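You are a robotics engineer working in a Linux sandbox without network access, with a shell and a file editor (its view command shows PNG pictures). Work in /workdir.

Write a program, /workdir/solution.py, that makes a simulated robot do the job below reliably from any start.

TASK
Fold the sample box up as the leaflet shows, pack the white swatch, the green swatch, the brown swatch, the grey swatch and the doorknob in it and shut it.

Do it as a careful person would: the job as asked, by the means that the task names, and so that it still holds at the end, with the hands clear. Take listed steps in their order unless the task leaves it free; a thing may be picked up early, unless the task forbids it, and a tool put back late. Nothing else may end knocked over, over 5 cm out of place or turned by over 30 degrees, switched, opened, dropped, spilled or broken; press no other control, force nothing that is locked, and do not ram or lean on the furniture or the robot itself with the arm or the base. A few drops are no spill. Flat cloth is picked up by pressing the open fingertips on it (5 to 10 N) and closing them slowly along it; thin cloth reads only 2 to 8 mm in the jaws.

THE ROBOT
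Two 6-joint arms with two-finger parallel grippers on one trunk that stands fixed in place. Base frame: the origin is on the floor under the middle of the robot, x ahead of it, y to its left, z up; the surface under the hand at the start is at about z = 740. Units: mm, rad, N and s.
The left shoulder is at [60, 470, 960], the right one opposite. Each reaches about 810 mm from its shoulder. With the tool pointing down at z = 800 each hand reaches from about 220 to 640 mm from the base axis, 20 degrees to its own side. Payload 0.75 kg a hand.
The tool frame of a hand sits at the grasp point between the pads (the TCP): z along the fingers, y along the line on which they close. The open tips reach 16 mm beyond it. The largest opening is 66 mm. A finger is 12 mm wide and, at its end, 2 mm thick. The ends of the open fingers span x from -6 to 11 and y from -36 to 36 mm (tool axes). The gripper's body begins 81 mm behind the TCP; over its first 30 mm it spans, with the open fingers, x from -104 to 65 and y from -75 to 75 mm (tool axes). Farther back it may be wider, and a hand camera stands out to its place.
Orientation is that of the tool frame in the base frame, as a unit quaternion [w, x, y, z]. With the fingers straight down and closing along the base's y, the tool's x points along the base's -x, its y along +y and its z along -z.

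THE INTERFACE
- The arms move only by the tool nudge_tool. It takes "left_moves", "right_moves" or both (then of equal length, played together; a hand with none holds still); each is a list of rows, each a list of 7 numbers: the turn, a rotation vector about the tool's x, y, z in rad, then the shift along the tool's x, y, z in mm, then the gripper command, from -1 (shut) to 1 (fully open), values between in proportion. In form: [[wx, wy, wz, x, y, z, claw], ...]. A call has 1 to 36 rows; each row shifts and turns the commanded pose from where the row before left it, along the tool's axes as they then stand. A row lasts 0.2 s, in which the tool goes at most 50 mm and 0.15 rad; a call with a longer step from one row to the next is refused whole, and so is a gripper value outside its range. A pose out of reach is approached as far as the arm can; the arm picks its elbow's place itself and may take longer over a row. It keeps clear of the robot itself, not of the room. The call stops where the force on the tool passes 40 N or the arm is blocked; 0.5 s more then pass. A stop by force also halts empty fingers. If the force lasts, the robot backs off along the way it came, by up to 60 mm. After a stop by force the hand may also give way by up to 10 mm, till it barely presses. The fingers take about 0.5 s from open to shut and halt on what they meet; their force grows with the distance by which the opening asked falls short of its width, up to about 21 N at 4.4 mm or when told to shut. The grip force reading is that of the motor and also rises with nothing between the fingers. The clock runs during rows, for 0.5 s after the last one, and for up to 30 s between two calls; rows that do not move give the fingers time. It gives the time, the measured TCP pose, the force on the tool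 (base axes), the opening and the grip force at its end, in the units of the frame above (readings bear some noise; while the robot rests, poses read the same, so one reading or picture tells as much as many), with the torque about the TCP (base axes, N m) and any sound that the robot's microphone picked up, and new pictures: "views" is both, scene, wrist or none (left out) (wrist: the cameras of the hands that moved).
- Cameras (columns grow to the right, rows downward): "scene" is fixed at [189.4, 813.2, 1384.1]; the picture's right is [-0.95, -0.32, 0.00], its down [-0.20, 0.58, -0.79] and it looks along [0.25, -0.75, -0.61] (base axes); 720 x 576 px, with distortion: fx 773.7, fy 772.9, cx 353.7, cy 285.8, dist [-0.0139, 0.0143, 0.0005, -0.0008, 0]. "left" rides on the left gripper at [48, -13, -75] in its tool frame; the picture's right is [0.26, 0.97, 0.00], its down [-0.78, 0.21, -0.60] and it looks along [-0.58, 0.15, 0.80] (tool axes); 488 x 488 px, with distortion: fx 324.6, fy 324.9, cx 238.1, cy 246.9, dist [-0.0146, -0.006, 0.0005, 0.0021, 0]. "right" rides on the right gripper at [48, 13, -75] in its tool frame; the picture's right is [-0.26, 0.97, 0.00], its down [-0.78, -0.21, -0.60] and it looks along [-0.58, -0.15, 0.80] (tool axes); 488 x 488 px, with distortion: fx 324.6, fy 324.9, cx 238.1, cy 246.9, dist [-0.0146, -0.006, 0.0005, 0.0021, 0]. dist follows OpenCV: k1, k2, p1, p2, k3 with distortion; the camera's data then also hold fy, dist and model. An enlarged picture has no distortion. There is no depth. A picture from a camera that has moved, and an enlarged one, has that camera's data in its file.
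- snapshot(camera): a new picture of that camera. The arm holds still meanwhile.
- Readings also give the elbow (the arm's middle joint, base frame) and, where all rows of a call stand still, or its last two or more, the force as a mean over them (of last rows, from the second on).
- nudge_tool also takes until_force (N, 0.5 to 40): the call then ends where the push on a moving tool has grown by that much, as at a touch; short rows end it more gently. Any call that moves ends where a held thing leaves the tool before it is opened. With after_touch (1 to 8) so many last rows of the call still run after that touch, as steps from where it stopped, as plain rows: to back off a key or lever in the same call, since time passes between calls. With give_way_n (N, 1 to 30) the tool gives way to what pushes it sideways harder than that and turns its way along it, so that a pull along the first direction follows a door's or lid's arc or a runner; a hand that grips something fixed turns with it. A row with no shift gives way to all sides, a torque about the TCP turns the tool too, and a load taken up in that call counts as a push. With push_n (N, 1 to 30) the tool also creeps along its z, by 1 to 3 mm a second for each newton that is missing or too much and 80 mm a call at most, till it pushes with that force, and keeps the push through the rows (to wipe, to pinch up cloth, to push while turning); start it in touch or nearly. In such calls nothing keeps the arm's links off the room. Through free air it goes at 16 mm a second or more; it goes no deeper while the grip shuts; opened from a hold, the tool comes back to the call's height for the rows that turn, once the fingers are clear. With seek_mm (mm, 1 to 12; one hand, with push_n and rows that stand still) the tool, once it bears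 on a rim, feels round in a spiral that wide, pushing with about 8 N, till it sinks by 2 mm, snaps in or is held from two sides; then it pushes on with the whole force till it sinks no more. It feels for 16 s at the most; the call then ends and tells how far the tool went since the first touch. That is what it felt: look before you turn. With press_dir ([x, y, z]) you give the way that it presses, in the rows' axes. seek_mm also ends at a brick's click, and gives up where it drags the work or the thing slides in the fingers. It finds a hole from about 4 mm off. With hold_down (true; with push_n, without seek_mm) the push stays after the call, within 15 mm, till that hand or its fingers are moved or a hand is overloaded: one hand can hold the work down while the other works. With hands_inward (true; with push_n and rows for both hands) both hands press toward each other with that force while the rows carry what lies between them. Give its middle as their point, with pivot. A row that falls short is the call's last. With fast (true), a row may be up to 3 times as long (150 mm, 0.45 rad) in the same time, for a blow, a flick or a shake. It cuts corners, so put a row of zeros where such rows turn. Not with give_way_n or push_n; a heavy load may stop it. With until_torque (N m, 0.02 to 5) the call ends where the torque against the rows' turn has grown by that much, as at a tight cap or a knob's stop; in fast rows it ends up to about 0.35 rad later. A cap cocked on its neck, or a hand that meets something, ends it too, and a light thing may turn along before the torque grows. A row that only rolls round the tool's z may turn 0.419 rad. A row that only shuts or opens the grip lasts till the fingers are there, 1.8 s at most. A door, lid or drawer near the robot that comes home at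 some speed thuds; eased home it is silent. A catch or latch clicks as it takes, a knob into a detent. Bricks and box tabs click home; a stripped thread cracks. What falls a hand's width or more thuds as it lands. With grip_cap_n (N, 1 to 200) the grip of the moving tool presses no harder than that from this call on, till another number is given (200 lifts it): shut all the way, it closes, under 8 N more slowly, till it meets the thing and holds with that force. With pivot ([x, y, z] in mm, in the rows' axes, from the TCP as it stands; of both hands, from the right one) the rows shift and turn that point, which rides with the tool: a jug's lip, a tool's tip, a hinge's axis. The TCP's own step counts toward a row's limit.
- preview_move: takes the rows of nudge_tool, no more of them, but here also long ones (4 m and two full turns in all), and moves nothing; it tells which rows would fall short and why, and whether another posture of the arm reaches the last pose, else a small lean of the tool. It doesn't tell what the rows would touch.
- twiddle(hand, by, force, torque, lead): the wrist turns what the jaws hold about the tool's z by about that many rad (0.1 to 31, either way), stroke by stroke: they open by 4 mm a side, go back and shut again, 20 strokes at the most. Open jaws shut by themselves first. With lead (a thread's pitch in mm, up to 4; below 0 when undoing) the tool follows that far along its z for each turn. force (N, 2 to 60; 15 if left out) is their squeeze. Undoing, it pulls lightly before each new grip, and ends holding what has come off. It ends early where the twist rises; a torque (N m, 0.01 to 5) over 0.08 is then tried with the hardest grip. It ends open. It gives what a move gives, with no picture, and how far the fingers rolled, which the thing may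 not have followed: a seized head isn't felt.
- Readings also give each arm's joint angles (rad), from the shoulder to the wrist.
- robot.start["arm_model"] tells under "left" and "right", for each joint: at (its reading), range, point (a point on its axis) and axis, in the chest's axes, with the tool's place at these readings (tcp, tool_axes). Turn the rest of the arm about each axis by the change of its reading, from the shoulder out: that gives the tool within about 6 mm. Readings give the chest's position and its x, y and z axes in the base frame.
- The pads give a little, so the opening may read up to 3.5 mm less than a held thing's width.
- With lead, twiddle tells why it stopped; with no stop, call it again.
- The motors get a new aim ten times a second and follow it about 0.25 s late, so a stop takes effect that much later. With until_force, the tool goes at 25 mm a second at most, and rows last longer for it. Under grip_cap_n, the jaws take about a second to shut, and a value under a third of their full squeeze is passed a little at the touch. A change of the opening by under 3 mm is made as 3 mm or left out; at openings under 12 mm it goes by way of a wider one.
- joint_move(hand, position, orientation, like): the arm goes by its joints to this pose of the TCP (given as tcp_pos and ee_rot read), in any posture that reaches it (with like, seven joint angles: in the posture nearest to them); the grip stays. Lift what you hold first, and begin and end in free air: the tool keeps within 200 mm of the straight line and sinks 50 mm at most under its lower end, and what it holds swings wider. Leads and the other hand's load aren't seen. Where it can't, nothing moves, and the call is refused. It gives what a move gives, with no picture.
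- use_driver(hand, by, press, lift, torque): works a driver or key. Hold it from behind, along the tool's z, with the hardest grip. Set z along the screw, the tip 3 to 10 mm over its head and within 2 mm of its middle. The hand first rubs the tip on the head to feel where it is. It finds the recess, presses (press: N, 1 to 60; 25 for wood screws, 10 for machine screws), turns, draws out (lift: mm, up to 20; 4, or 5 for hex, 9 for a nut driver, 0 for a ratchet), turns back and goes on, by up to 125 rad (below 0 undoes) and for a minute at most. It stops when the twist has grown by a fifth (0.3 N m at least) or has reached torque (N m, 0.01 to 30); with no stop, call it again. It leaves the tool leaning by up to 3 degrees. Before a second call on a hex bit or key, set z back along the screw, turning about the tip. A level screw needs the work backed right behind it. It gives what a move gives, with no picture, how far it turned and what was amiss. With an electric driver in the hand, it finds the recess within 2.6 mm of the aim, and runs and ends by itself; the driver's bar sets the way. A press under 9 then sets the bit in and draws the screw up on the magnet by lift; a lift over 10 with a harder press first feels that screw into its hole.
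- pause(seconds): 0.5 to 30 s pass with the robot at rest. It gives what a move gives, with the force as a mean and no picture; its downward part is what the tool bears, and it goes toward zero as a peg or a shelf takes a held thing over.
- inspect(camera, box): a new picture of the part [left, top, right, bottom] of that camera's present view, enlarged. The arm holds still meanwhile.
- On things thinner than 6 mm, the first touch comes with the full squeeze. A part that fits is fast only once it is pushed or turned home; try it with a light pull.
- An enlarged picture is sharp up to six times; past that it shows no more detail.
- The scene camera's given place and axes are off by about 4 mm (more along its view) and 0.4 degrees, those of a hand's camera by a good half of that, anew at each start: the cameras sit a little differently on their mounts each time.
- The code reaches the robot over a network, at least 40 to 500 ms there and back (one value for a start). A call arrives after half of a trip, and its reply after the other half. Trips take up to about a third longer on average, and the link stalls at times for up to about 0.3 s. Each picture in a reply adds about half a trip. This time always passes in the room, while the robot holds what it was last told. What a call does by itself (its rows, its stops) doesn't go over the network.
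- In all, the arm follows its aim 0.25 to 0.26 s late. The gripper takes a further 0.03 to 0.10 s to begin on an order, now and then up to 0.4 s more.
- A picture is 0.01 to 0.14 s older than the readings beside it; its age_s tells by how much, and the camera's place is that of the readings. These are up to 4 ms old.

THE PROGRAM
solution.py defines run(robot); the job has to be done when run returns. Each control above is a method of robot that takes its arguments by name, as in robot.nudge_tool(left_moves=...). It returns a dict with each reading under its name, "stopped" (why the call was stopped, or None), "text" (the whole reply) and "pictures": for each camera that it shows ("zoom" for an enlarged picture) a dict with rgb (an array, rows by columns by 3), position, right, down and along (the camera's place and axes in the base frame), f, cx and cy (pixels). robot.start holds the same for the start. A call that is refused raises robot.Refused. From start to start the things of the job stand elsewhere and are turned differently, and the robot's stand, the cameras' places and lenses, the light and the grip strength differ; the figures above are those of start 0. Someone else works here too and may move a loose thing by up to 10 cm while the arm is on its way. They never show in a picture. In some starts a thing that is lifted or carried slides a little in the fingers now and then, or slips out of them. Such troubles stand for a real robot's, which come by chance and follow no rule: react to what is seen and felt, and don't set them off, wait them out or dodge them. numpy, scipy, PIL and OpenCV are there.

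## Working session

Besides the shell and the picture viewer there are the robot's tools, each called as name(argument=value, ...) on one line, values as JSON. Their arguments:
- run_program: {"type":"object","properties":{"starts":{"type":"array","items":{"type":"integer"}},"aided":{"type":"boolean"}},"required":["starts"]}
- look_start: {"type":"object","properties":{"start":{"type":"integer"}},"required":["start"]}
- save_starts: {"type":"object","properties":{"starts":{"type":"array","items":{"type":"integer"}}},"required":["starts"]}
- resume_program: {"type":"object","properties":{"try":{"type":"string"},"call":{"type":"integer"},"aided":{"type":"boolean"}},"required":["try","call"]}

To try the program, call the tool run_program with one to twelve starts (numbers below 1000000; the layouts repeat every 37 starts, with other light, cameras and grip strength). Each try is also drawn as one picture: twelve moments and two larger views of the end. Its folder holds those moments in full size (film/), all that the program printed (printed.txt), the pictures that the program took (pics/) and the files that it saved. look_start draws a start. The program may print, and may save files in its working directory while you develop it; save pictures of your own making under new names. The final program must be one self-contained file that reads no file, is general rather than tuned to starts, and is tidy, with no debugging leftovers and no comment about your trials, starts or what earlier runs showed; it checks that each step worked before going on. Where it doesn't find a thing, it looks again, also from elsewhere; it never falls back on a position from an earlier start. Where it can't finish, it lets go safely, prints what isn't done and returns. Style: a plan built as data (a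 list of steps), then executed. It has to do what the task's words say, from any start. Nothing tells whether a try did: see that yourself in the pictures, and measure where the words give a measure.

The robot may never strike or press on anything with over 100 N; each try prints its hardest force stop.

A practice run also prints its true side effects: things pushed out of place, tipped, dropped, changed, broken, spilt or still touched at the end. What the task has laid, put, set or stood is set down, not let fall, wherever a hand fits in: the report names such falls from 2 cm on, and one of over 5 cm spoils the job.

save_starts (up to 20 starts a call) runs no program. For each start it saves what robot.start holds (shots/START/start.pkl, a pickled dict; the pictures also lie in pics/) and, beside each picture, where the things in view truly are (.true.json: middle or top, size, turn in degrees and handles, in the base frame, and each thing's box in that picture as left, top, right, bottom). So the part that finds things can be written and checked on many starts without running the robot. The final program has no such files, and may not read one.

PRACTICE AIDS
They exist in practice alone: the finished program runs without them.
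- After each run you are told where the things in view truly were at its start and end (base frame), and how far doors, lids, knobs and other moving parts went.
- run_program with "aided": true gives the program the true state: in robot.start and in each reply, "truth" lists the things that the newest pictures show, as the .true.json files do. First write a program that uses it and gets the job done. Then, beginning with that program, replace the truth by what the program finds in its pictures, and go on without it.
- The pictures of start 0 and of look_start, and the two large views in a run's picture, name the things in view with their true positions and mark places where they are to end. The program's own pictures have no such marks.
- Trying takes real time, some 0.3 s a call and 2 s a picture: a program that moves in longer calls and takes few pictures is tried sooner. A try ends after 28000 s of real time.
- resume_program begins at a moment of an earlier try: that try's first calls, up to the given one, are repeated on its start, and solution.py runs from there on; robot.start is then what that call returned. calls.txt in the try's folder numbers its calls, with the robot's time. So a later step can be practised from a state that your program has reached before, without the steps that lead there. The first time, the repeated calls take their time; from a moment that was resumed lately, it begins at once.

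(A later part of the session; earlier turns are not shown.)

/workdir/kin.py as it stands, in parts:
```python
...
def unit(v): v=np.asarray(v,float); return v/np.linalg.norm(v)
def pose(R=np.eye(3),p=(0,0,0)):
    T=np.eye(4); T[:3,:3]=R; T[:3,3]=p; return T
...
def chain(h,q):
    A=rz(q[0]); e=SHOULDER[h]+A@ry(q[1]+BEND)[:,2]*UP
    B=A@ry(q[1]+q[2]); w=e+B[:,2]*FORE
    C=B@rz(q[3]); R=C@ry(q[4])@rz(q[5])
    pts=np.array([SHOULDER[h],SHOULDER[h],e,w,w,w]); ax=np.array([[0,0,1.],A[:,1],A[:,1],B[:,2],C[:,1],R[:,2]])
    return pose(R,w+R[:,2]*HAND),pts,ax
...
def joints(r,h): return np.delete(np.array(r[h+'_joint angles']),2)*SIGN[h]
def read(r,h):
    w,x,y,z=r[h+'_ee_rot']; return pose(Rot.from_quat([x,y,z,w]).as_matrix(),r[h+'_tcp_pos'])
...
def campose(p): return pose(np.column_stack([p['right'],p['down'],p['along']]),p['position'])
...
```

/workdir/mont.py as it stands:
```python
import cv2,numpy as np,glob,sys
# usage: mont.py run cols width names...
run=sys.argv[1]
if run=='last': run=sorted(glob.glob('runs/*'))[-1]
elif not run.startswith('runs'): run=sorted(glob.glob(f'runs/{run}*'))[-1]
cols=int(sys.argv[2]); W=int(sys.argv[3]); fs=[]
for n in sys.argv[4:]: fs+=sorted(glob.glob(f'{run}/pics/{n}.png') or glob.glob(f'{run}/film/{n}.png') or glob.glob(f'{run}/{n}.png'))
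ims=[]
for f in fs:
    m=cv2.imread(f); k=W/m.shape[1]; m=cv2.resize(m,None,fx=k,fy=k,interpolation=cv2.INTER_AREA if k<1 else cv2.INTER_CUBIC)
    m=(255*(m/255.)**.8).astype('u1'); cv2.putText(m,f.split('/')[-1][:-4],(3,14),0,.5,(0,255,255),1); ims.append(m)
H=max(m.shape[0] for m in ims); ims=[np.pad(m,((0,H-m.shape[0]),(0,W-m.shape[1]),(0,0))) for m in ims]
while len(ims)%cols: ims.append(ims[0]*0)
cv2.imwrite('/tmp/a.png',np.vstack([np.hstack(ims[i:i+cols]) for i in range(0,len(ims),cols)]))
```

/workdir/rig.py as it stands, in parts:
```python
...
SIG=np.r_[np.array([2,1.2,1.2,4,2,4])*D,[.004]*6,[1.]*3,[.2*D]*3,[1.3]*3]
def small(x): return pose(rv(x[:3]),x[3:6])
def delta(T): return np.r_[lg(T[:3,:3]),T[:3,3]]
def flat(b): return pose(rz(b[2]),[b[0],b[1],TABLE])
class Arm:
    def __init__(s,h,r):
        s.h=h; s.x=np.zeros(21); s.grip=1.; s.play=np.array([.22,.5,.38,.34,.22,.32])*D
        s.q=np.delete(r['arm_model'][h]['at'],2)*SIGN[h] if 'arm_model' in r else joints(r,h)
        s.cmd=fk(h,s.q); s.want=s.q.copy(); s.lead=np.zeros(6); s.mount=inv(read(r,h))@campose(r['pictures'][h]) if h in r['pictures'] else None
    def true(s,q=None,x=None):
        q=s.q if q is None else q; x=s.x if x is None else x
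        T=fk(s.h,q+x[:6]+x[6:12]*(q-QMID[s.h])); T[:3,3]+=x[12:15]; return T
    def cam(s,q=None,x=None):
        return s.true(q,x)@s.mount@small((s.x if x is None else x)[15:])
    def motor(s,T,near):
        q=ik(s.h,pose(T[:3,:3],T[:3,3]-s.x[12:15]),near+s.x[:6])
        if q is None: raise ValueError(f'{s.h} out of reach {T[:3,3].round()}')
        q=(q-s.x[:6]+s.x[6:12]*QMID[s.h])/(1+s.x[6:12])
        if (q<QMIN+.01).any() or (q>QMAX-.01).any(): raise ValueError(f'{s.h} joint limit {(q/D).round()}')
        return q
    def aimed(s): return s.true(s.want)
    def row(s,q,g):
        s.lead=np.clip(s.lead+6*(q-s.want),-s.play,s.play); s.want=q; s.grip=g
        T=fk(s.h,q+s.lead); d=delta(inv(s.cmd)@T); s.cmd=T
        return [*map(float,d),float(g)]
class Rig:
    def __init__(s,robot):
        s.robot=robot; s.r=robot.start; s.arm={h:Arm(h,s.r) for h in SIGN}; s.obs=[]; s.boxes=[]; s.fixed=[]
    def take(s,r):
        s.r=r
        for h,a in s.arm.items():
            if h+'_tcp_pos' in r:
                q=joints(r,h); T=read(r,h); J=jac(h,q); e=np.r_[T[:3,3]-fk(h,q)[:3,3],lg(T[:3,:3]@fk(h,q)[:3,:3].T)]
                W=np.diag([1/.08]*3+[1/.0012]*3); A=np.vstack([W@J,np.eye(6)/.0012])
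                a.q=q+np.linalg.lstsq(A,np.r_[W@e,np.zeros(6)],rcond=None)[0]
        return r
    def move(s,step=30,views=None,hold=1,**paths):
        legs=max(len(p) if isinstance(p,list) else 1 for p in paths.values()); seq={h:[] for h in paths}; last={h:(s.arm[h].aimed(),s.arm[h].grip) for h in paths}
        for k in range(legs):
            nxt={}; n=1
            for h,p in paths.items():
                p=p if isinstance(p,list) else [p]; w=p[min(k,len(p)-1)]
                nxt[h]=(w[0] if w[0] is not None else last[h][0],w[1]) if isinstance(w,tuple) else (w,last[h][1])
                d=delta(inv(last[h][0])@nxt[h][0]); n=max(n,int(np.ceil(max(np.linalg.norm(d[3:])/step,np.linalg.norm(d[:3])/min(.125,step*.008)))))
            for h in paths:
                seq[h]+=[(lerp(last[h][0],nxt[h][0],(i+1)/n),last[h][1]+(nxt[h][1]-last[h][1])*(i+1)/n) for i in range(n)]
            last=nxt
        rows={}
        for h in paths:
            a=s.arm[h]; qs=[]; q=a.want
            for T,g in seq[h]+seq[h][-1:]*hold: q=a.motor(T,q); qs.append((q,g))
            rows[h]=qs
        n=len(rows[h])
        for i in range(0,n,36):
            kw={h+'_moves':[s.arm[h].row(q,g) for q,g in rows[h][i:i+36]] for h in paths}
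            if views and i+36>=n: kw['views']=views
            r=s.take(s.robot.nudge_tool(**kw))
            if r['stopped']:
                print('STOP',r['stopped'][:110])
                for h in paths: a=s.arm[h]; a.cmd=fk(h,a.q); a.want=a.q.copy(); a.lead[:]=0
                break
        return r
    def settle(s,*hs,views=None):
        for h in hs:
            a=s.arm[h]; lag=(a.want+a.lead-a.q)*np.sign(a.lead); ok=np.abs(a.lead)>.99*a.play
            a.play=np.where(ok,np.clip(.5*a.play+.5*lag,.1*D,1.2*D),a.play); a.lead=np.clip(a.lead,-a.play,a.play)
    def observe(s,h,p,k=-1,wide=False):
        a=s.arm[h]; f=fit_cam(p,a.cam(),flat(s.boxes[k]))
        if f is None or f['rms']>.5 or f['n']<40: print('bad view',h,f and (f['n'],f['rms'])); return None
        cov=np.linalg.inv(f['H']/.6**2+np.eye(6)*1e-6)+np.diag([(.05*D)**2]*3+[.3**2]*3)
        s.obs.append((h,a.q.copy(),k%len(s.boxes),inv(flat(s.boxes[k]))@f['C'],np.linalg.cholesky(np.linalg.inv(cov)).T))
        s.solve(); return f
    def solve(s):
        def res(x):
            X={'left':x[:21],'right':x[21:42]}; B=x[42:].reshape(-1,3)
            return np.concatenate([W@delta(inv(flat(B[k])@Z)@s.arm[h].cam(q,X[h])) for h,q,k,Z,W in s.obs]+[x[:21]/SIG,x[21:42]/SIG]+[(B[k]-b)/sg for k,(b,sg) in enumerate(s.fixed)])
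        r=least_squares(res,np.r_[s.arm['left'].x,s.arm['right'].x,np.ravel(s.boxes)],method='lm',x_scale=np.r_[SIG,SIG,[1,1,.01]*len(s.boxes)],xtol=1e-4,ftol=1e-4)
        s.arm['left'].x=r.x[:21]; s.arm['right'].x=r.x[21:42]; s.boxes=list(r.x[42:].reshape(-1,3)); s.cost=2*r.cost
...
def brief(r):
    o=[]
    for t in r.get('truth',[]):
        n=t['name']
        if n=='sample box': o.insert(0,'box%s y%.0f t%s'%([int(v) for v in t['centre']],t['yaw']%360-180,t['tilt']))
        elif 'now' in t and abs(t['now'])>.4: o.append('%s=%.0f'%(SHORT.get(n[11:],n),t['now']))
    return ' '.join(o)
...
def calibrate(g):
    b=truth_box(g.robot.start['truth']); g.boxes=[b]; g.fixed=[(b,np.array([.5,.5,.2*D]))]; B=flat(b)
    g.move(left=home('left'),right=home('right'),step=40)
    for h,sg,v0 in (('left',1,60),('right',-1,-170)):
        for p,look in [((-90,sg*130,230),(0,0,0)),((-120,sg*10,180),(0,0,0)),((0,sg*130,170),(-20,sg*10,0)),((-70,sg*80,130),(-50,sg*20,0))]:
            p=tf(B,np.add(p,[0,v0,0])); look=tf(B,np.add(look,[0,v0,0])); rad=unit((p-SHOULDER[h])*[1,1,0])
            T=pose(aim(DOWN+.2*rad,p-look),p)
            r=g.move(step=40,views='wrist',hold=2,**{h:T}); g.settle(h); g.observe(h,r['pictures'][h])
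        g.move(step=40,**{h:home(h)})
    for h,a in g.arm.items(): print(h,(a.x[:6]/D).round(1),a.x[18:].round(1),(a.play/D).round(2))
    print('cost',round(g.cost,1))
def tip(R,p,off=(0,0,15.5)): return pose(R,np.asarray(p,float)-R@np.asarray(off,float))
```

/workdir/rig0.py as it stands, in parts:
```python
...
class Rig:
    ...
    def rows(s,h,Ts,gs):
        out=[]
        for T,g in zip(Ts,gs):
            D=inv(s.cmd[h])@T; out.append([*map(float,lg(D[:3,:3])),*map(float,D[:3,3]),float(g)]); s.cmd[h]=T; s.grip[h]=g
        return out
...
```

run_program(starts=[0,17])

```text
start 0: the program ran to its end; ended at 238 s after 121 calls; force stops 0; side effects: none; picture: runs/008_start0/film.png
truly, at the start (base frame, mm): sample box middle [403.0, 48.0, 741.0], turned 162.0 degrees; white swatch middle [587.0, 275.0, 749.0], turned 50.0 degrees; sample box inside top [402.0, 47.0, 743.0], turned 162.0 degrees; green swatch middle [374.0, 354.0, 749.0], turned -99.0 degrees; brown swatch middle [550.0, 411.0, 749.0], turned 48.0 degrees; grey swatch middle [320.0, -428.0, 749.0], turned -66.0 degrees; doorknob middle [465.0, -490.0, 751.0], turned -36.0 degrees; sample box back wall middle [367.0, -63.0, 741.0], turned to -0.0 degrees (shut 90.0, open 0.0); sample box right front ear middle [313.0, 200.0, 741.0], turned to -0.0 degrees (shut 90.0, open 0.0); sample box lid middle [333.0, -170.0, 741.0], turned to 0.0 degrees (shut 90.0, open 0.0); sample box right side middle [277.0, 89.0, 741.0], turned to 0.0 degrees (shut 90.0, open 0.0); sample box right back ear middle [241.0, -23.0, 741.0], turned to 0.0 degrees (shut 90.0, open 0.0); sample box right lid wing middle [216.0, -136.0, 741.0], turned to 0.0 degrees (shut 90.0, open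 0.0); sample box front wall middle [439.0, 160.0, 741.0], turned to -0.0 degrees (shut 90.0, open 0.0); sample box wall top middle [447.0, 187.0, 741.0], turned to -0.0 degrees (shut 90.0, open 0.0); sample box inner wall middle [456.0, 214.0, 741.0], turned to -0.0 degrees (shut 90.0, open 0.0)
truly, at the end (base frame, mm): sample box middle [403.0, 48.0, 741.0], turned 162.0 degrees; white swatch middle [587.0, 275.0, 749.0], turned 50.0 degrees; sample box inside top [402.0, 47.0, 743.0], turned 162.0 degrees; green swatch middle [374.0, 354.0, 749.0], turned -99.0 degrees; brown swatch middle [550.0, 411.0, 749.0], turned 48.0 degrees; grey swatch middle [320.0, -428.0, 749.0], turned -66.0 degrees; doorknob middle [465.0, -490.0, 751.0], turned -36.0 degrees; sample box lid flap middle [300.0, -273.0, 741.0], turned to 0.0 degrees (shut 90.0, open 0.0); sample box right front ear middle [313.0, 200.0, 741.0], turned to -0.0 degrees (shut 90.0, open 0.0); sample box left lid wing middle [448.0, -210.0, 741.0], turned to 0.0 degrees (shut 90.0, open 0.0); sample box lid middle [333.0, -170.0, 741.0], turned to 0.0 degrees (shut 90.0, open 0.0); sample box right side middle [277.0, 89.0, 741.0], turned to 0.0 degrees (shut 90.0, open 0.0); sample box inner wall middle [456.0, 214.0, 741.0], turned to -0.0 degrees (shut 90.0, open 0.0); sample box wall top middle [447.0, 187.0, 741.0], turned to -0.0 degrees (shut 90.0, open 0.0); sample box front wall middle [439.0, 160.0, 741.0], turned to -0.0 degrees (shut 90.0, open 0.0); sample box left back ear middle [493.0, -103.0, 741.0], turned to 0.0 degrees (shut 90.0, open 0.0)
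truly, parts that move: sample box back wall turns from 90 (shut) to 0 (open) degrees: -0 at the start, -0 to -0 on the way, -0 at the end; sample box right front ear turns from 90 (shut) to 0 (open) degrees: -0 at the start, -0 to -0 on the way, -0 at the end; sample box lid turns from 90 (shut) to 0 (open) degrees: 0 at the start, 0 to 0 on the way, 0 at the end; sample box right side turns from 90 (shut) to 0 (open) degrees: 0 at the start, 0 to 0 on the way, 0 at the end; sample box right back ear turns from 90 (shut) to 0 (open) degrees: 0 at the start, 0 to 0 on the way, 0 at the end; sample box right lid wing turns from 90 (shut) to 0 (open) degrees: 0 at the start, 0 to 0 on the way, 0 at the end; sample box front wall turns from 90 (shut) to 0 (open) degrees: -0 at the start, -0 to -0 on the way, -0 at the end; sample box wall top turns from 90 (shut) to 0 (open) degrees: -0 at the start, -0 to -0 on the way, -0 at the end

start 17: the program ran to its end; ended at 271 s after 121 calls; force stops 0; side effects: none; picture: runs/008_start17/film.png
truly, at the start (base frame, mm): sample box middle [458.0, -19.0, 741.0], turned -179.0 degrees; white swatch middle [418.0, 391.0, 749.0], turned 132.0 degrees; sample box inside top [458.0, -20.0, 743.0], turned -179.0 degrees; green swatch middle [637.0, 257.0, 749.0], turned 26.0 degrees; brown swatch middle [619.0, 448.0, 749.0], turned 170.0 degrees; grey swatch middle [321.0, -448.0, 749.0], turned 26.0 degrees; doorknob middle [287.0, -359.0, 751.0], turned -81.0 degrees; sample box right back ear middle [328.0, -138.0, 741.0], turned to 0.0 degrees (shut 90.0, open 0.0); sample box right side middle [326.0, -21.0, 741.0], turned to 0.0 degrees (shut 90.0, open 0.0); sample box inner wall middle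 [455.0, 156.0, 741.0], turned to -0.0 degrees (shut 90.0, open 0.0); sample box back wall middle [460.0, -136.0, 741.0], turned to -0.0 degrees (shut 90.0, open 0.0); sample box wall top middle [455.0, 128.0, 741.0], turned to -0.0 degrees (shut 90.0, open 0.0); sample box right lid wing middle [341.0, -254.0, 741.0], turned to 0.0 degrees (shut 90.0, open 0.0); sample box front wall middle [456.0, 99.0, 741.0], turned to -0.0 degrees (shut 90.0, open 0.0); sample box right front ear middle [324.0, 96.0, 741.0], turned to -0.0 degrees (shut 90.0, open 0.0); sample box lid middle [463.0, -248.0, 741.0], turned to 0.0 degrees (shut 90.0, open 0.0)
truly, at the end (base frame, mm): sample box middle [458.0, -19.0, 741.0], turned -179.0 degrees; white swatch middle [418.0, 391.0, 749.0], turned 132.0 degrees; sample box inside top [458.0, -20.0, 743.0], turned -179.0 degrees; green swatch middle [637.0, 257.0, 749.0], turned 26.0 degrees; brown swatch middle [619.0, 448.0, 749.0], turned 170.0 degrees; grey swatch middle [321.0, -448.0, 749.0], turned 26.0 degrees; doorknob middle [287.0, -359.0, 751.0], turned -81.0 degrees; sample box right lid wing middle [341.0, -254.0, 741.0], turned to 0.0 degrees (shut 90.0, open 0.0); sample box lid flap middle [465.0, -355.0, 741.0], turned to 0.0 degrees (shut 90.0, open 0.0); sample box lid middle [463.0, -248.0, 741.0], turned to 0.0 degrees (shut 90.0, open 0.0); sample box right back ear middle [328.0, -138.0, 741.0], turned to 0.0 degrees (shut 90.0, open 0.0); sample box back wall middle [460.0, -136.0, 741.0], turned to -0.0 degrees (shut 90.0, open 0.0); sample box right front ear middle [324.0, 96.0, 741.0], turned to -0.0 degrees (shut 90.0, open 0.0); sample box left lid wing middle [585.0, -249.0, 741.0], turned to 0.0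 degrees (shut 90.0, open 0.0); sample box inner wall middle [455.0, 156.0, 741.0], turned to -0.0 degrees (shut 90.0, open 0.0); sample box wall top middle [455.0, 128.0, 741.0], turned to -0.0 degrees (shut 90.0, open 0.0)
truly, parts that move: sample box right back ear turns from 90 (shut) to 0 (open) degrees: 0 at the start, 0 to 0 on the way, 0 at the end; sample box right side turns from 90 (shut) to 0 (open) degrees: 0 at the start, 0 to 0 on the way, 0 at the end; sample box inner wall turns from 90 (shut) to 0 (open) degrees: -0 at the start, -0 to -0 on the way, -0 at the end; sample box back wall turns from 90 (shut) to 0 (open) degrees: -0 at the start, -0 to -0 on the way, -0 at the end; sample box wall top turns from 90 (shut) to 0 (open) degrees: -0 at the start, -0 to -0 on the way, -0 at the end; sample box right lid wing turns from 90 (shut) to 0 (open) degrees: 0 at the start, 0 to 0 on the way, 0 at the end; sample box front wall turns from 90 (shut) to 0 (open) degrees: -0 at the start, -0 to -0 on the way, -0 at the end; sample box right front ear turns from 90 (shut) to 0 (open) degrees: -0 at the start, -0 to -0 on the way, -0 at the end
```

```bash
cd /workdir; python3 fr2.py
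```

```text
runs/008_start0/fr.pkl left
  j 0 e~tau,1,g [-0.52  0.13  0.  ] 0.228 | e~sgn,1 76 [0.28 0.13] 0.139 | s,s|g|,1 [0.28 0.   0.13] 0.139
  j 1 e~tau,1,g [-0.27  0.08 -0.03] 0.505 | e~sgn,1 73 [ 0.49 -0.17] 0.263 | s,s|g|,1 [-0.24  0.13 -0.22] 0.198
  j 2 e~tau,1,g [-0.18 -0.31  0.17] 0.228 | e~sgn,1 72 [0.43 0.25] 0.206 | s,s|g|,1 [0.09 0.1  0.25] 0.205
  j 3 e~tau,1,g [0.02 0.18 0.39] 0.354 | e~sgn,1 54 [0.07 0.19] 0.428 | s,s|g|,1 [0.04 0.25 0.19] 0.428
  j 4 e~tau,1,g [-0.02 -0.14 -0.04] 0.262 | e~sgn,1 78 [ 0.12 -0.13] 0.231 | s,s|g|,1 [ 0.08  0.29 -0.13] 0.229
  j 5 e~tau,1,g [-2.94  0.04  2.54] 0.302 | e~sgn,1 81 [0.24 0.05] 0.282 | s,s|g|,1 [ 0.28 -2.09  0.04] 0.282
runs/008_start0/fr.pkl right
  j 0 e~tau,1,g [-0.52  0.    0.  ] 0.224 | e~sgn,1 70 [0.29 0.03] 0.114 | s,s|g|,1 [0.29 0.   0.03] 0.114
  j 1 e~tau,1,g [-0.23  0.11  0.01] 0.46 | e~sgn,1 73 [0.51 0.02] 0.135 | s,s|g|,1 [0.41 0.02 0.02] 0.134
  j 2 e~tau,1,g [-0.19  0.24 -0.12] 0.178 | e~sgn,1 78 [ 0.43 -0.19] 0.159 | s,s|g|,1 [ 0.39  0.01 -0.19] 0.159
  j 3 e~tau,1,g [ 0.23 -0.6   1.97] 0.387 | e~sgn,1 68 [ 0.14 -0.69] 0.468 | s,s|g|,1 [-0.04  1.43 -0.69] 0.457
  j 4 e~tau,1,g [-0.01  0.13  0.13] 0.226 | e~sgn,1 79 [0.1  0.15] 0.208 | s,s|g|,1 [ 0.11 -0.02  0.15] 0.208
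  j 5 e~tau,1,g [-2.82  0.22 13.82] 0.491 | e~sgn,1 78 [0.28 0.3 ] 0.503 | s,s|g|,1 [0.26 2.05 0.3 ] 0.502
runs/008_start17/fr.pkl left
  j 0 e~tau,1,g [-0.52  0.11  0.  ] 0.265 | e~sgn,1 75 [0.35 0.13] 0.148 | s,s|g|,1 [0.35 0.   0.13] 0.148
  j 1 e~tau,1,g [-0.21 -0.03 -0.01] 0.535 | e~sgn,1 76 [ 0.52 -0.15] 0.26 | s,s|g|,1 [-0.12  0.12 -0.2 ] 0.211
  j 2 e~tau,1,g [-0.18  0.09  0.04] 0.282 | e~sgn,1 71 [0.5 0.2] 0.256 | s,s|g|,1 [ 0.53 -0.01  0.2 ] 0.256
  j 3 e~tau,1,g [ 0.08 -0.43  0.46] 0.372 | e~sgn,1 53 [ 0.17 -0.5 ] 0.397 | s,s|g|,1 [ 0.12  0.48 -0.49] 0.396
  j 4 e~tau,1,g [-0.02 -0.06 -0.25] 0.275 | e~sgn,1 81 [ 0.16 -0.09] 0.239 | s,s|g|,1 [ 0.09  0.4  -0.09] 0.235
  j 5 e~tau,1,g [-2.7   0.34  0.31] 0.391 | e~sgn,1 78 [0.32 0.34] 0.363 | s,s|g|,1 [ 0.37 -3.06  0.33] 0.361
runs/008_start17/fr.pkl right
  j 0 e~tau,1,g [-0.34  0.01  0.  ] 0.24 | e~sgn,1 73 [0.23 0.05] 0.138 | s,s|g|,1 [0.23 0.   0.05] 0.138
  j 1 e~tau,1,g [-0.16  0.02  0.03] 0.45 | e~sgn,1 71 [0.48 0.03] 0.159 | s,s|g|,1 [0.19 0.06 0.02] 0.151
  j 2 e~tau,1,g [-0.2   1.   -0.34] 0.21 | e~sgn,1 76 [ 0.48 -0.18] 0.195 | s,s|g|,1 [ 0.27  0.06 -0.18] 0.195
  j 3 e~tau,1,g [ 0.4  -0.5   1.54] 0.366 | e~sgn,1 70 [ 0.17 -0.53] 0.426 | s,s|g|,1 [-0.01  1.58 -0.54] 0.411
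  j 4 e~tau,1,g [-0.    0.09  0.32] 0.234 | e~sgn,1 75 [0.12 0.14] 0.207 | s,s|g|,1 [ 0.17 -0.28  0.14] 0.205
  j 5 e~tau,1,g [-3.3   0.19 13.74] 0.423 | e~sgn,1 84 [0.39 0.28] 0.416 | s,s|g|,1 [0.33 5.33 0.28] 0.413
```

```bash
cd /workdir; cat > fr3.py <<'E'
from rig import *
import pickle,glob
np.set_printoptions(precision=2,suppress=True,linewidth=200)
log=pickle.load(open('runs/008_start0/fr.pkl','rb')); h='right'
L=[l for l in log if l[0]==h]
for l in L[:22]+L[-12:]:
    tau=jac(h,l[5]).T@(l[6]*[1e-3,1e-3,1e-3,1,1,1]); A=fk(h,l[3]); B=fk(h,l[5])
    print(l[1],'E',(l[3]-l[5])/D,'S',((l[5]-l[4])/D).round(1),'tau',tau,'dp',(A[:3,3]-B[:3,3]).round(1),'dR',(lg(A[:3,:3]@B[:3,:3].T)/D).round(1))
E
python3 fr3.py
```

```text
0 E [ 0.34  0.69  0.3  -0.72  0.09  0.03] S [  7.8   8.5  17.5  -5.  -43.2 -35.2] tau [-0.35 -0.98 -1.25  0.   -0.28  0.12] dp [-3.  -1.6 -5.3] dR [-1.1  0.5  0.8]
1 E [ 0.31 -0.24  0.07 -0.45  0.64  0.32] S [ 1.3 -3.1  2.9 -0.7  1.   1.3] tau [-0.41  0.03 -1.96 -0.26 -1.16 -0.07] dp [-2.1 -0.9  0.3] dR [-0.5  0.2  0.3]
2 E [-0.18  0.58 -0.62 -0.76  0.45  0.23] S [-3.8  1.9 -2.5  2.7  0.4 -6.1] tau [0.35 0.35 2.34 0.15 1.08 0.01] dp [ 3.  -0.9 -0.5] dR [-0.7  0.   0.1]
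3 E [-0.11  0.51 -0.68 -0.91  0.37  0.43] S [-3.8  1.4 -0.4  2.2 -0.9 -5.5] tau [0.43 0.53 2.52 0.23 1.34 0.08] dp [ 3.5 -0.5  0.2] dR [-0.6 -0.1  0.1]
4 E [-0.39  0.64 -0.87 -0.91  0.39  0.17] S [-2.4  2.8 -2.8  1.5 -0.1 -3.5] tau [0.47 0.39 2.34 0.15 1.27 0.02] dp [ 5.  -1.6  0.1] dR [-0.6 -0.1  0.1]
0 E [ 0.33  0.8  -0.91 -0.33  0.51  0.33] S [  7.3   1.6  -9.6 -15.5  13.5  35.1] tau [-0.55  0.36  2.37 -0.1   1.27 -0.09] dp [ 2.2  2.8 -0.5] dR [-0.4  0.1  0.1]
1 E [-0.17 -0.38  0.02 -0.53  0.68 -0.  ] S [-1.9 -2.7  1.   1.3  1.2 -3.1] tau [ 0.48  0.06 -2.3  -0.   -1.51  0.04] dp [-0.1 -3.3  2. ] dR [-0.6 -0.1 -0. ]
2 E [-0.09 -0.41  0.09 -0.61  0.65  0.18] S [-2.4 -2.9  2.1  0.8  0.3 -3.1] tau [ 0.46  0.11 -2.3   0.05 -1.5   0.08] dp [-0.7 -3.2  1.7] dR [-0.6 -0.  -0.1]
3 E [ 0.05  0.6  -0.11 -0.85  0.42  0.65] S [-0.   2.8  0.  -0.7 -3.3  0.9] tau [ 0.04 -0.95 -0.76 -0.07 -0.01 -0.04] dp [ 0.1 -2.2 -2.9] dR [-0.9  0.3 -0.2]
4 E [ 0.34  0.58  0.08 -0.76  0.45  0.53] S [ 1.9  1.9  2.1 -2.  -3.7  4.3] tau [-0.32 -1.13 -1.21 -0.24 -0.18 -0.02] dp [-2.  -1.3 -3.7] dR [-1.   0.5  0.2]
0 E [ 0.19  0.63 -0.27 -0.6   0.23  0.56] S [ 3.7  5.2 -3.  40.7  3.8 -1.1] tau [ 0.04 -0.29  0.83 -0.18  0.62 -0.04] dp [-0.5 -0.3 -3. ] dR [-0.7  0.4  0.1]
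1 E [-0.38 -0.37  0.   -0.78  0.59  0.25] S [-1.6 -3.4  1.4 -0.9  2.9 -0.2] tau [-0.16  0.14 -2.39  0.51 -1.41  0.15] dp [ 0.6 -3.6  1.4] dR [-0.5 -0.   0.1]
2 E [ 0.31  0.69 -0.7  -0.68  0.33  0.63] S [ 0.6  1.3 -3.5 -0.9  1.6  1.9] tau [ 0.1   0.46  2.54 -0.42  1.19 -0.08] dp [ 1.1  1.5 -1.5] dR [-0.6  0.2  0.2]
3 E [-0.03 -0.37  0.16 -0.65  0.48  0.65] S [ 0.  -2.5  0.4 -0.8  2.1  0.9] tau [-0.39  0.15 -2.19  0.18 -1.47 -0.04] dp [-1.3 -2.6  0.7] dR [-0.5  0.1 -0.1]
4 E [ 0.15 -0.27  0.16 -0.61  0.47  0.45] S [ 0.3 -3.5  2.8 -0.3  0.4  1. ] tau [-0.75  0.04 -2.29 -0.01 -1.51 -0.08] dp [-2.  -1.9  0.1] dR [-0.5  0.2  0.2]
0 E [-0.4   0.69 -0.73 -0.49  0.2   0.19] S [ -1.5  12.9 -10.7  -5.8  -6.  -83.6] tau [0.65 0.4  2.55 0.02 1.51 0.05] dp [ 4.7 -1.2 -1.5] dR [-0.4 -0.  -0.2]
1 E [-0.24 -0.47 -0.04 -0.63  0.45  0.53] S [-3.2 -1.1  0.2  0.4  1.8 -3.2] tau [-0.09  0.22 -2.37  0.23 -1.56  0.05] dp [ 0.9 -2.7  2.7] dR [-0.3 -0.2 -0.3]
2 E [-0.26 -0.51  0.08 -0.63  0.3   0.49] S [-0.1 -1.1  2.7  0.5 -1.5 -0.9] tau [-0.04  0.2  -2.38  0.23 -1.39  0.03] dp [ 0.8 -2.9  2.4] dR [-0.3 -0.2 -0.3]
3 E [ 0.26  0.47 -0.73 -0.76  0.38  0.87] S [ 1.4  1.4 -2.1 -0.4  0.   2. ] tau [-0.06  0.46  2.64 -0.36  1.46 -0.06] dp [ 1.7  1.5 -0.2] dR [-0.5  0.  -0. ]
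4 E [ 0.29  0.57 -0.77 -0.71  0.43  0.77] S [ 1.1  0.4 -1.5 -0.6  0.7  1.8] tau [ 0.17  0.72  2.92 -0.26  1.44 -0.04] dp [ 1.4  1.8 -0.7] dR [-0.5  0.1  0.1]
0 E [ 0.37  0.58 -0.61 -0.71  0.2   0.99] S [  3.9   2.1   3.1 -28.7 -20.7 104.6] tau [-0.68  0.04  2.21 -0.05  1.26 -0.01] dp [ 1.   3.  -1.1] dR [-0.1 -0.  -0.1]
1 E [-0.19 -0.8   0.58 -0.83  0.06  0.44] S [-0.1 -2.9  3.4  0.7 -0.3 -0.5] tau [ 0.62  0.69 -2.02  0.09 -1.19  0.04] dp [-0.5 -3.7  2.7] dR [-0.2 -0.4 -0. ]
3 E [-0.17  0.49  0.18 -0.6  -0.12  0.25] S [-2.1  0.2  2.2  0.7 -3.  -3.3] tau [ 0.16 -1.26 -1.26  0.23 -0.2   0.05] dp [-0.5 -3.2 -4.5] dR [-0.7  0.4 -0.1]
4 E [-0.25  0.3   0.28 -0.65 -0.18  0.28] S [-0.2  3.1  0.2  0.7 -2.9 -1.3] tau [ 0.18 -1.36 -1.26  0.22 -0.19  0.04] dp [-0.6 -3.9 -3.6] dR [-0.7  0.3 -0.2]
0 E [ 0.46 -0.37  0.27 -0.32  0.34  0.67] S [ 16.7 -13.7  13.7 -29.2  -5.8  80. ] tau [ 0.03  0.07 -2.38 -0.2  -1.51 -0.03] dp [-2.7  0.2  1. ] dR [-0.2 -0.  -0.1]
1 E [-0.17 -0.33  0.22 -0.58  0.15  0.2 ] S [-1.2 -3.2  0.6  1.1  2.4 -2.3] tau [ 0.6   0.3  -2.09  0.12 -1.4   0.05] dp [ 0.3 -2.8  1.1] dR [-0.4 -0.3 -0. ]
2 E [-0.24 -0.42  0.32 -0.79  0.02  0.19] S [-0.6 -0.3  2.  -0.  -1.7 -0.2] tau [ 0.37  0.05 -2.43  0.12 -1.43  0.1 ] dp [ 0.7 -3.5  1.2] dR [-0.4 -0.4  0.1]
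3 E [-0.23  0.42 -0.63 -0.64  0.19  0.17] S [-2.4 -0.  -2.   0.7  1.5 -3.3] tau [0.19 0.86 2.55 0.31 1.12 0.04] dp [ 4.1 -1.   0.7] dR [-0.4 -0.3 -0.1]
4 E [ 0.28  0.59  0.18 -0.62  0.02  0.31] S [ 2.7  1.2  1.  -1.3 -2.4  4.4] tau [-0.31 -1.15 -1.26 -0.23 -0.22 -0.03] dp [-1.5 -0.9 -4. ] dR [-0.8  0.3  0.4]
0 E [-0.03  0.52 -0.79 -1.31 -0.01  0.97] S [-17.3   3.   -3.   31.6  -5.3 -66.7] tau [ 0.76  0.46  2.46 -0.01  1.26  0.03] dp [ 4.6 -1.5 -0.1] dR [-0.7 -0.3 -0.2]
1 E [-0.25 -0.52  0.1  -1.33 -0.11  0.79] S [-0.4 -1.1  2.7  0.8 -1.1 -1.3] tau [ 0.07  0.1  -2.24  0.32 -1.16  0.08] dp [ 1.3 -4.1  2.1] dR [-0.7 -0.6 -0.2]
2 E [ 0.52 -0.07 -0.8  -1.48  0.06  1.34] S [ 2.  -0.  -1.5 -1.6  1.1  3.9] tau [-0.29  1.27  1.85 -0.31  0.51 -0.03] dp [3.8 1.7 3.7] dR [-0.6 -0.8  0.2]
3 E [-0.15 -0.48  0.13 -1.44  0.09  0.77] S [-0.1 -1.2  0.1  0.   0.8 -0.1] tau [ 0.03  0.42 -1.92  0.34 -1.27  0.13] dp [ 0.4 -4.   1.5] dR [-0.8 -0.4 -0. ]
4 E [ 0.6  -0.37  0.1  -1.48 -0.16  1.44] S [ 1.4 -3.7  4.3 -0.5 -1.   1.7] tau [-0.68  0.22 -2.18 -0.05 -1.31 -0.03] dp [-0.8  0.2  1. ] dR [-0.7 -0.4  0.1]
```

```bash
cd /workdir; cat > fr4.py <<'E'
from rig import *
import pickle,glob
np.set_printoptions(precision=2,suppress=True,linewidth=200)
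def grav(h,q):
    T,p,a=chain(h,q); m=[(0.8,(p[1]+p[2])/2,2),(0.9,(p[2]+p[3])/2,3),(0.9,tf(T,[-10,0,-115]),6)]
    t=np.zeros(6)
    for w,c,k in m: t[:k]+=(np.cross(c-p[:k],[0,0,-9.81*w])*a[:k]).sum(1)/1000
    return t
for f in sorted(glob.glob('runs/*/fr.pkl')):
    log=pickle.load(open(f,'rb'))
    for h in SIGN:
      LL=[l for l in log if l[0]==h]
      for nm,L,use in (('1st',LL[:40],0),('2nd',LL[40:80],0),('3rd',LL[80:],0),('all',LL,0),('all',LL,1)):
        A=[];y=[];JJ=[]
        for l in L:
            if l[1]==0: continue
            J=jac(h,l[5]); p=fk(h,l[5])[:3,3]-[380,0,850]; G=grav(h,l[5]); X=np.block([[np.eye(3),-np.cross(np.eye(3),p)],[np.zeros((3,3)),np.eye(3)]]); M=np.linalg.solve(J,X)
            for j in range(6):
                S=l[5][j]-l[4][j]
                if abs(S)>.4*D:
                    e=np.eye(6)[j]; A.append(np.r_[-M[j]/D*[1,1,1,D,D,D],np.sign(S)*e,use*np.sign(S)*(abs(G[j])-[0,6,3.7,0,0,0][j])*e,use*G[j]*e]); y.append((l[3][j]-l[5][j])/D); JJ.append(j)
        A=np.array(A);y=np.array(y);JJ=np.array(JJ); x=np.linalg.solve(A.T@A+np.diag([1e-3]*12+[1e-1]*12),A.T@y); r=y-A@x
        print(f[9:16],h,nm,'dp',x[:3],'dR',x[3:6],'d',x[6:12],'res',np.array([r[JJ==j].std() for j in range(6)]),*([x[13:17],x[19:23]] if use else []))
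E
python3 fr4.py
```

```text
start0/ left 1st dp [ 0.93 -0.87  1.47] dR [-0.11 -0.18 -0.  ] d [0.3  0.52 0.5  0.03 0.13 0.27] res [0.12 0.36 0.21 0.42 0.26 0.33]
start0/ left 2nd dp [ 0.83 -3.26  1.95] dR [-0.38  0.    0.04] d [ 0.26  0.55  0.42 -0.05  0.18  0.19] res [0.09 0.16 0.08 0.27 0.16 0.15]
start0/ left 3rd dp [ 0.69 -2.54  3.34] dR [-0.35 -0.07  0.06] d [0.29 0.38 0.43 0.07 0.1  0.26] res [0.09 0.16 0.12 0.22 0.18 0.23]
start0/ left all dp [ 0.96 -2.31  2.47] dR [-0.29 -0.12  0.04] d [0.28 0.46 0.45 0.05 0.12 0.24] res [0.13 0.29 0.19 0.37 0.2  0.27]
start0/ left all dp [ 3.79 -4.68 12.73] dR [-0.97 -0.95  0.01] d [0.29 0.59 0.49 0.05 0.07 0.24] res [0.13 0.13 0.17 0.22 0.18 0.23] [ 0.1   0.15 -0.11  0.21] [-0.17 -0.13 -0.68 -0.05]
start0/ right 1st dp [0.01 1.55 2.91] dR [ 0.58 -0.12 -0.05] d [0.29 0.48 0.45 0.13 0.1  0.26] res [0.1  0.13 0.13 0.27 0.15 0.32]
start0/ right 2nd dp [0.48 1.29 1.58] dR [ 0.39  0.07 -0.17] d [0.3  0.56 0.46 0.15 0.13 0.26] res [0.06 0.11 0.13 0.33 0.18 0.28]
start0/ right 3rd dp [0.39 0.91 2.98] dR [ 0.56  0.08 -0.27] d [0.31 0.53 0.42 0.13 0.08 0.22] res [0.08 0.14 0.11 0.23 0.12 0.25]
start0/ right all dp [0.27 1.29 2.8 ] dR [ 0.52  0.01 -0.15] d [0.29 0.5  0.44 0.16 0.12 0.29] res [0.09 0.15 0.15 0.31 0.18 0.34]
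start0/ right all dp [ 3.2   3.25 12.55] dR [ 1.13 -0.87 -0.16] d [0.29 0.62 0.43 0.13 0.09 0.29] res [0.09 0.09 0.14 0.22 0.17 0.28] [ 0.09 -0.02  0.18  0.08] [-0.18 -0.1  -0.56 -0.17]
start17 left 1st dp [ 1.84  0.18 -0.33] dR [ 0.2  -0.41 -0.01] d [0.35 0.51 0.48 0.13 0.12 0.36] res [0.14 0.32 0.26 0.2  0.28 0.25]
start17 left 2nd dp [ 1.12 -2.02  1.17] dR [-0.09 -0.25 -0.05] d [0.35 0.6  0.55 0.1  0.25 0.37] res [0.11 0.24 0.2  0.29 0.25 0.23]
start17 left 3rd dp [ 1.27 -0.99  1.46] dR [ 0.07 -0.4  -0.07] d [0.33 0.39 0.5  0.08 0.1  0.27] res [0.13 0.19 0.17 0.25 0.12 0.29]
start17 left all dp [ 1.59 -1.01  1.04] dR [ 0.05 -0.39 -0.04] d [0.34 0.49 0.52 0.15 0.15 0.34] res [0.14 0.28 0.24 0.3  0.22 0.28]
start17 left all dp [ 4.62 -3.52 10.65] dR [-0.59 -1.19 -0.06] d [0.34 0.61 0.49 0.14 0.07 0.34] res [0.14 0.15 0.22 0.17 0.21 0.23] [ 0.1  -0.11 -0.18  0.36] [-0.15 -0.16 -0.37 -0.15]
start17 right 1st dp [-0.19  0.98  2.18] dR [ 0.43 -0.07 -0.02] d [0.25 0.46 0.48 0.16 0.09 0.43] res [0.15 0.16 0.12 0.29 0.21 0.3 ]
start17 right 2nd dp [-0.26  0.69  1.17] dR [ 0.27  0.14 -0.09] d [0.2  0.48 0.52 0.11 0.13 0.29] res [0.11 0.15 0.21 0.4  0.15 0.32]
start17 right 3rd dp [1.05 0.57 2.45] dR [ 0.5   0.12 -0.38] d [0.22 0.52 0.48 0.19 0.11 0.29] res [0.1  0.16 0.18 0.28 0.19 0.27]
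start17 right all dp [0.34 0.76 2.14] dR [ 0.41  0.05 -0.18] d [0.23 0.47 0.49 0.19 0.12 0.39] res [0.13 0.16 0.18 0.37 0.18 0.35]
start17 right all dp [ 2.86  2.46 11.13] dR [ 0.95 -0.75 -0.18] d [0.23 0.63 0.51 0.14 0.13 0.38] res [0.12 0.14 0.18 0.27 0.17 0.31] [ 0.13  0.05  0.27 -0.09] [-0.17 -0.09 -0.34  0.31]
```

```bash
cd /workdir; cat > fr5.py <<'E'
from rig import *
import pickle,glob
np.set_printoptions(precision=3,suppress=True,linewidth=200)
def basis(h,q):
    T,p,a=chain(h,q); up=np.array([0,0,1.]); u=unit(p[2]-p[1]); f=unit(p[3]-p[2]); R=T[:3,:3]
    t=lambda v,j:np.cross(v,-up)@a[j]
    n=np.cross(a[1],u); fx=np.cross(a[4],f)
    hand=lambda j:[t(R[:,2],j),t(R[:,0],j)]
    return [[],[t(u,1),t(n,1),t(f,1),t(fx,1)]+hand(1),[t(f,2),t(fx,2)]+hand(2),[t(fx,3)]+hand(3),hand(4),hand(5)[1:]]
NB=[0,6,4,3,2,1]; OF=np.cumsum([0]+NB); A=[];y=[];JJ=[];KK=[];SS=[];k=0
for f in sorted(glob.glob('runs/*/fr.pkl')):
    log=pickle.load(open(f,'rb'))
    for h in SIGN:
        for l in [l for l in log if l[0]==h]:
            J=jac(h,l[5]); p=fk(h,l[5])[:3,3]-[380,0,850]; b=basis(h,l[5]); X=np.block([[np.eye(3),-np.cross(np.eye(3),p)],[np.zeros((3,3)),np.eye(3)]]); M=np.linalg.solve(J,X)
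            for j in range(6):
                S=l[5][j]-l[4][j]
                if abs(S)>.4*D and l[1]>0:
                    r=np.zeros(16+6+48); r[OF[j]:OF[j+1]]=b[j]; e=np.eye(6)[j]
                    if j==1: r[16]=np.sign(S)*(b[1][0]*.5+b[1][2]*.3-.6)
                    if j==2: r[17]=np.sign(S)*(b[2][0]-.9)
                    r[22+12*k:34+12*k]=np.r_[-M[j]/D*[1,1,1,D,D,D],np.sign(S)*e]; A.append(r); y.append((l[3][j]-l[5][j])/D); JJ.append(j); KK.append(l[1]); SS.append(S/D)
        k+=1
A=np.array(A);y=np.array(y);JJ=np.array(JJ);KK=np.array(KK); SS=np.array(SS); x=np.linalg.solve(A.T@A+1e-4*np.eye(70),A.T@y); r=y-A@x
for j in range(6): print(j,x[OF[j]:OF[j+1]],'res',r[JJ==j].std().round(3),'mad',(1.48*np.median(abs(r[JJ==j]))).round(3),'by speed',[(r*np.sign(SS))[(JJ==j)&(KK==k)].mean().round(2).item() for k in (1,2,3,4)])
print(x[16:18]); print(x[22:].reshape(4,12))
E
python3 fr5.py
```

```text
0 [] res 0.123 mad 0.117 by speed [-0.01, 0.02, -0.02, 0.01]
1 [-1.155 -0.294 -0.413 -0.076 -0.2   -0.037] res 0.128 mad 0.124 by speed [-0.02, 0.0, 0.03, -0.01]
2 [-0.255  0.216 -0.071  0.196] res 0.174 mad 0.161 by speed [0.01, 0.02, 0.0, -0.03]
3 [ 0.019 -0.424  0.06 ] res 0.228 mad 0.223 by speed [-0.06, 0.06, 0.0, 0.01]
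4 [-0.084 -0.039] res 0.189 mad 0.191 by speed [0.0, -0.0, -0.02, 0.02]
5 [-0.257] res 0.263 mad 0.29 by speed [-0.07, 0.04, 0.0, 0.02]
[ 1.188 -0.182]
[[ 3.865 -4.778 12.948 -0.973 -0.957  0.006  0.286  0.775  0.441  0.036  0.107  0.241]
 [ 3.836  3.688 13.153  1.17  -0.931 -0.167  0.293  0.816  0.428  0.146  0.105  0.285]
 [ 4.486 -3.449 11.429 -0.621 -1.238 -0.076  0.344  0.808  0.513  0.127  0.135  0.346]
 [ 3.903  3.142 12.499  1.052 -0.899 -0.189  0.226  0.789  0.485  0.176  0.113  0.377]]
```

```bash
cd /workdir; cat >> fr5.py <<'E'
k=0
for f in sorted(glob.glob('runs/*/fr.pkl'))[:1]:
    log=pickle.load(open(f,'rb'))
    for h in SIGN:
        xx=x[22+12*k:34+12*k]; k+=1; RR=[]
        for l in [l for l in log if l[0]==h]:
            J=jac(h,l[5]); p=fk(h,l[5])[:3,3]-[380,0,850]; b=basis(h,l[5]); X=np.block([[np.eye(3),-np.cross(np.eye(3),p)],[np.zeros((3,3)),np.eye(3)]]); M=np.linalg.solve(J,X)
            S=l[5]-l[4]; d=xx[6:]+[0,x[16]*(b[1][0]*.5+b[1][2]*.3-.6),x[17]*(b[2][0]-.9),0,0,0]
            e=(l[3]-l[5])/D+(M/D*[1,1,1,D,D,D])@xx[:6]-[np.dot(b[j],x[OF[j]:OF[j+1]]) for j in range(6)]-np.sign(S)*d
            RR.append(np.where(abs(S)>.4*D,e,np.nan))
        RR=np.array(RR).reshape(24,5,6)[:,1:]
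        print(h,'within',np.sqrt(np.nanmean(np.nanvar(RR,1,ddof=1),0)),'between',np.nanstd(np.nanmean(RR,1),0))
        if h=='left': print(np.nanmean(RR,1).round(2)[:12])
E
python3 fr5.py 2>/dev/null| tail -15
```

```text
 [ 3.903  3.142 12.499  1.052 -0.899 -0.189  0.226  0.789  0.485  0.176  0.113  0.377]]
left within [0.062 0.069 0.076 0.08  0.078 0.105] between [0.113 0.113 0.161 0.206 0.17  0.2  ]
[[ 0.07  0.13 -0.29 -0.17  0.15  0.26]
 [ 0.01  0.17 -0.36 -0.33  0.28  0.33]
 [-0.35  0.06 -0.34  0.08  0.43 -0.27]
 [-0.16  0.13 -0.17  0.04  0.25 -0.13]
 [-0.08 -0.08  0.12   nan -0.09 -0.17]
 [-0.08  0.05 -0.02   nan  0.03 -0.33]
 [-0.09 -0.03  0.08  0.2  -0.07 -0.19]
 [ 0.05 -0.1  -0.03   nan -0.01  0.08]
 [ 0.15 -0.2   0.13 -0.53 -0.22  0.42]
 [-0.07 -0.09  0.03  0.12 -0.08  0.02]
 [ 0.13 -0.2   0.04  0.07 -0.04 -0.1 ]
 [ 0.08 -0.14  0.1  -0.07  0.08  0.25]]
right within [0.069 0.073 0.073 0.148 0.06  0.172] between [0.064 0.075 0.12  0.185 0.167 0.239]
```

```bash
cd /workdir
python3 - <<'E'
s=open('rig.py').read()
a=s.index('class Arm:'); b=s.index('    def true(')
s=s[:a]+'''def servo(h,q):
    T,p,a=chain(h,q); u=unit(p[2]-p[1]); f=unit(p[3]-p[2]); n=np.cross(a[1],u); fx=np.cross(a[4],f); z,x=T[:3,2],T[:3,0]
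    t=lambda v,j:v[0]*a[j][1]-v[1]*a[j][0]
    sag=np.array([0,t(-1.155*u-.294*n-.413*f-.076*fx-.2*z-.037*x,1),t(-.255*f+.216*fx-.071*z+.196*x,2),t(-.424*z+.06*x,3),t(-.084*z-.039*x,4),t(-.257*x,5)])
    return sag*D,np.array([0,1.188*(t(.5*u+.3*f,1)-.6),0,0,0,0])*D
class Arm:
    def __init__(s,h,r):
        s.h=h; s.x=np.zeros(21); s.grip=1.; s.play=np.array([.29,.79,.46,.14,.11,.31])*D; s.bias=np.zeros(6)
        s.P=np.diag(np.r_[[3.]*3,[.4*D]*3,np.array([.05,.08,.06,.04,.03,.06])*D,LOCAL]**2)
        s.q=joints(r,h); s.cmd=fk(h,s.q+servo(h,s.q)[0]); s.want=s.q.copy(); s.lead=np.zeros(6); s.sent=s.q.copy(); s.mount=inv(read(r,h))@campose(r['pictures'][h])
    def learn(s,before,free):
        keep=np.exp(-np.linalg.norm(s.q-before)/.7); F=np.r_[np.ones(12),[keep]*6]
        s.bias*=keep; s.P=s.P*np.outer(F,F)+np.diag(np.r_[np.array([.3]*3+[.04*D]*3)**2*(1-keep),np.zeros(6),LOCAL**2*(1-keep**2)])
        ok=(np.abs(s.lead)>.99)&((s.q-before)*s.lead>.25*D)
        if not free or not ok.any(): return
        c=np.array([380,0,850.]); sag,extra=servo(s.h,s.q); X=np.block([[np.eye(3),-np.cross(np.eye(3),s.cmd[:3,3]-c).T*-1],[np.zeros((3,3)),np.eye(3)]])
        X[:3,3:]=np.cross(np.eye(3),s.cmd[:3,3]-c).T
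        H=np.c_[-np.linalg.pinv(jac(s.h,s.q)*np.r_[1,1,1,200,200,200][:,None],1e-2)@(X*np.r_[1,1,1,200,200,200][:,None]),np.diag(s.lead),np.eye(6)][ok]
        e=(s.sent-s.q-sag-(s.play+extra)*s.lead-s.bias)[ok]
        K=s.P@H.T@np.linalg.inv(H@s.P@H.T+np.eye(ok.sum())*(.08*D)**2); d=K@e; s.P=s.P-K@H@s.P
        s.cmd=pose(rv(d[3:6]),c+d[:3]-rv(d[3:6])@c)@s.cmd; s.play=s.play+d[6:12]; s.bias=s.bias+d[12:]
'''+s[b:]
s=s.replace("def small(x)","LOCAL=np.array([.09,.09,.14,.18,.16,.2])*D\ndef small(x)")
a=s.index('    def row('); b=s.index('class Rig:')
s=s[:a]+'''    def row(s,q,g):
        s.lead=np.clip(s.lead+(q-s.want)/(.04*D),-1,1); s.want=q; s.grip=g; sag,extra=servo(s.h,q)
        s.sent=q+sag+(s.play+extra)*s.lead+s.bias
        T=fk(s.h,s.sent); d=delta(inv(s.cmd)@T); s.cmd=T
        return [*map(float,d),float(g)]
'''+s[b:]
s=s.replace("def move(s,step=30,views=None,hold=1,**paths):","def move(s,step=30,views=None,hold=1,free=False,**paths):")
s=s.replace("        n=len(rows[h])\n","        n=len(rows[h]); before={h:s.arm[h].q.copy() for h in paths}\n        for h in paths:\n            a=s.arm[h]; e=a.want-a.q; a.lead=np.clip(a.lead+np.where(np.abs(e)>.1*D,e,0)/(.04*D),-1,1)\n")
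s=s.replace("                break\n        return r","                return r\n        for h in paths: s.arm[h].learn(before[h],free)\n        return r")
a=s.index('    def settle('); b=s.index('    def observe(')
s=s[:a]+s[b:]
s=s.replace("r=g.move(step=40,views='wrist',hold=2,**{h:T}); g.settle(h);","r=g.move(step=36,views='wrist',free=True,**{h:T});").replace("step=40","step=36,free=True")
s=s.replace("min(.125,step*.008)","min(.115,step*.008)")
open('rig.py','w').write(s)
E
cat > solution.py <<'E'
import sys; sys.path.insert(0,'/workdir')
from rig import *
import pickle
np.set_printoptions(precision=1,suppress=True,linewidth=200)
def run(robot):
    g=Rig(robot); calibrate(g); B=flat(g.boxes[0]); L,R=g.arm['left'],g.arm['right']
    pickle.dump((g.arm,g.boxes),open('state0.pkl','wb'))
    FT=np.array([0,0,15.5])
    def P(z,x,p,off=FT): return B@tip(aim(z,x),p,off)
    def rep(n,off,r=None):
        r=r or g.r
        print(n,'L',tf(inv(B)@L.true(),off),np.round(r['left_ft_force']),'R',tf(inv(B)@R.true(),FT),brief(r))
    hz=[0,.55,-1]; hx=[0,-1,0]
    g.move(right=[P(hz,hx,[0,-60,80]),P(hz,hx,[0,-60,25])],free=True); g.move(right=P(hz,hx,[0,-60,15]),step=5,free=True); rep('h',FT)
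    g.move(right=P(hz,hx,[0,-60,0]),step=4,hold=2); rep('hold',FT)
    z=[0,-.6,-1]; x=[-1,0,0]; o=np.array([0,33.5,15.5])
    g.move(left=[P(z,x,[0,220,80],o),P(z,x,[0,210,20],o)],free=True); rep('above',o)
    g.move(left=P(z,x,[0,207,8],o),step=4,free=True); rep('above',o)
    g.move(left=P(z,x,[0,206,-2],o),step=4,hold=2,views='both'); rep('down',o)
    z0=tf(inv(B)@L.true(),o)[2]
    for p in [(0,202,0),(0,199,0),(0,197,0),(0,196.5,3),(0,196,7),(0,195,14),(0,190,20),(0,175,26),(0,150,30),(0,120,30),(0,100,30),(0,120,35),(0,220,35)]:
        g.move(left=P(z,x,np.add(p,[0,0,z0]),o),step=3,hold=1,views='wrist'); rep(p,o)
    rep('pause',o,g.take(robot.nudge_tool(left_moves=[[0,0,0,0,0,0,1]]*30,views='both')))
E
```

```text
(no output)
```

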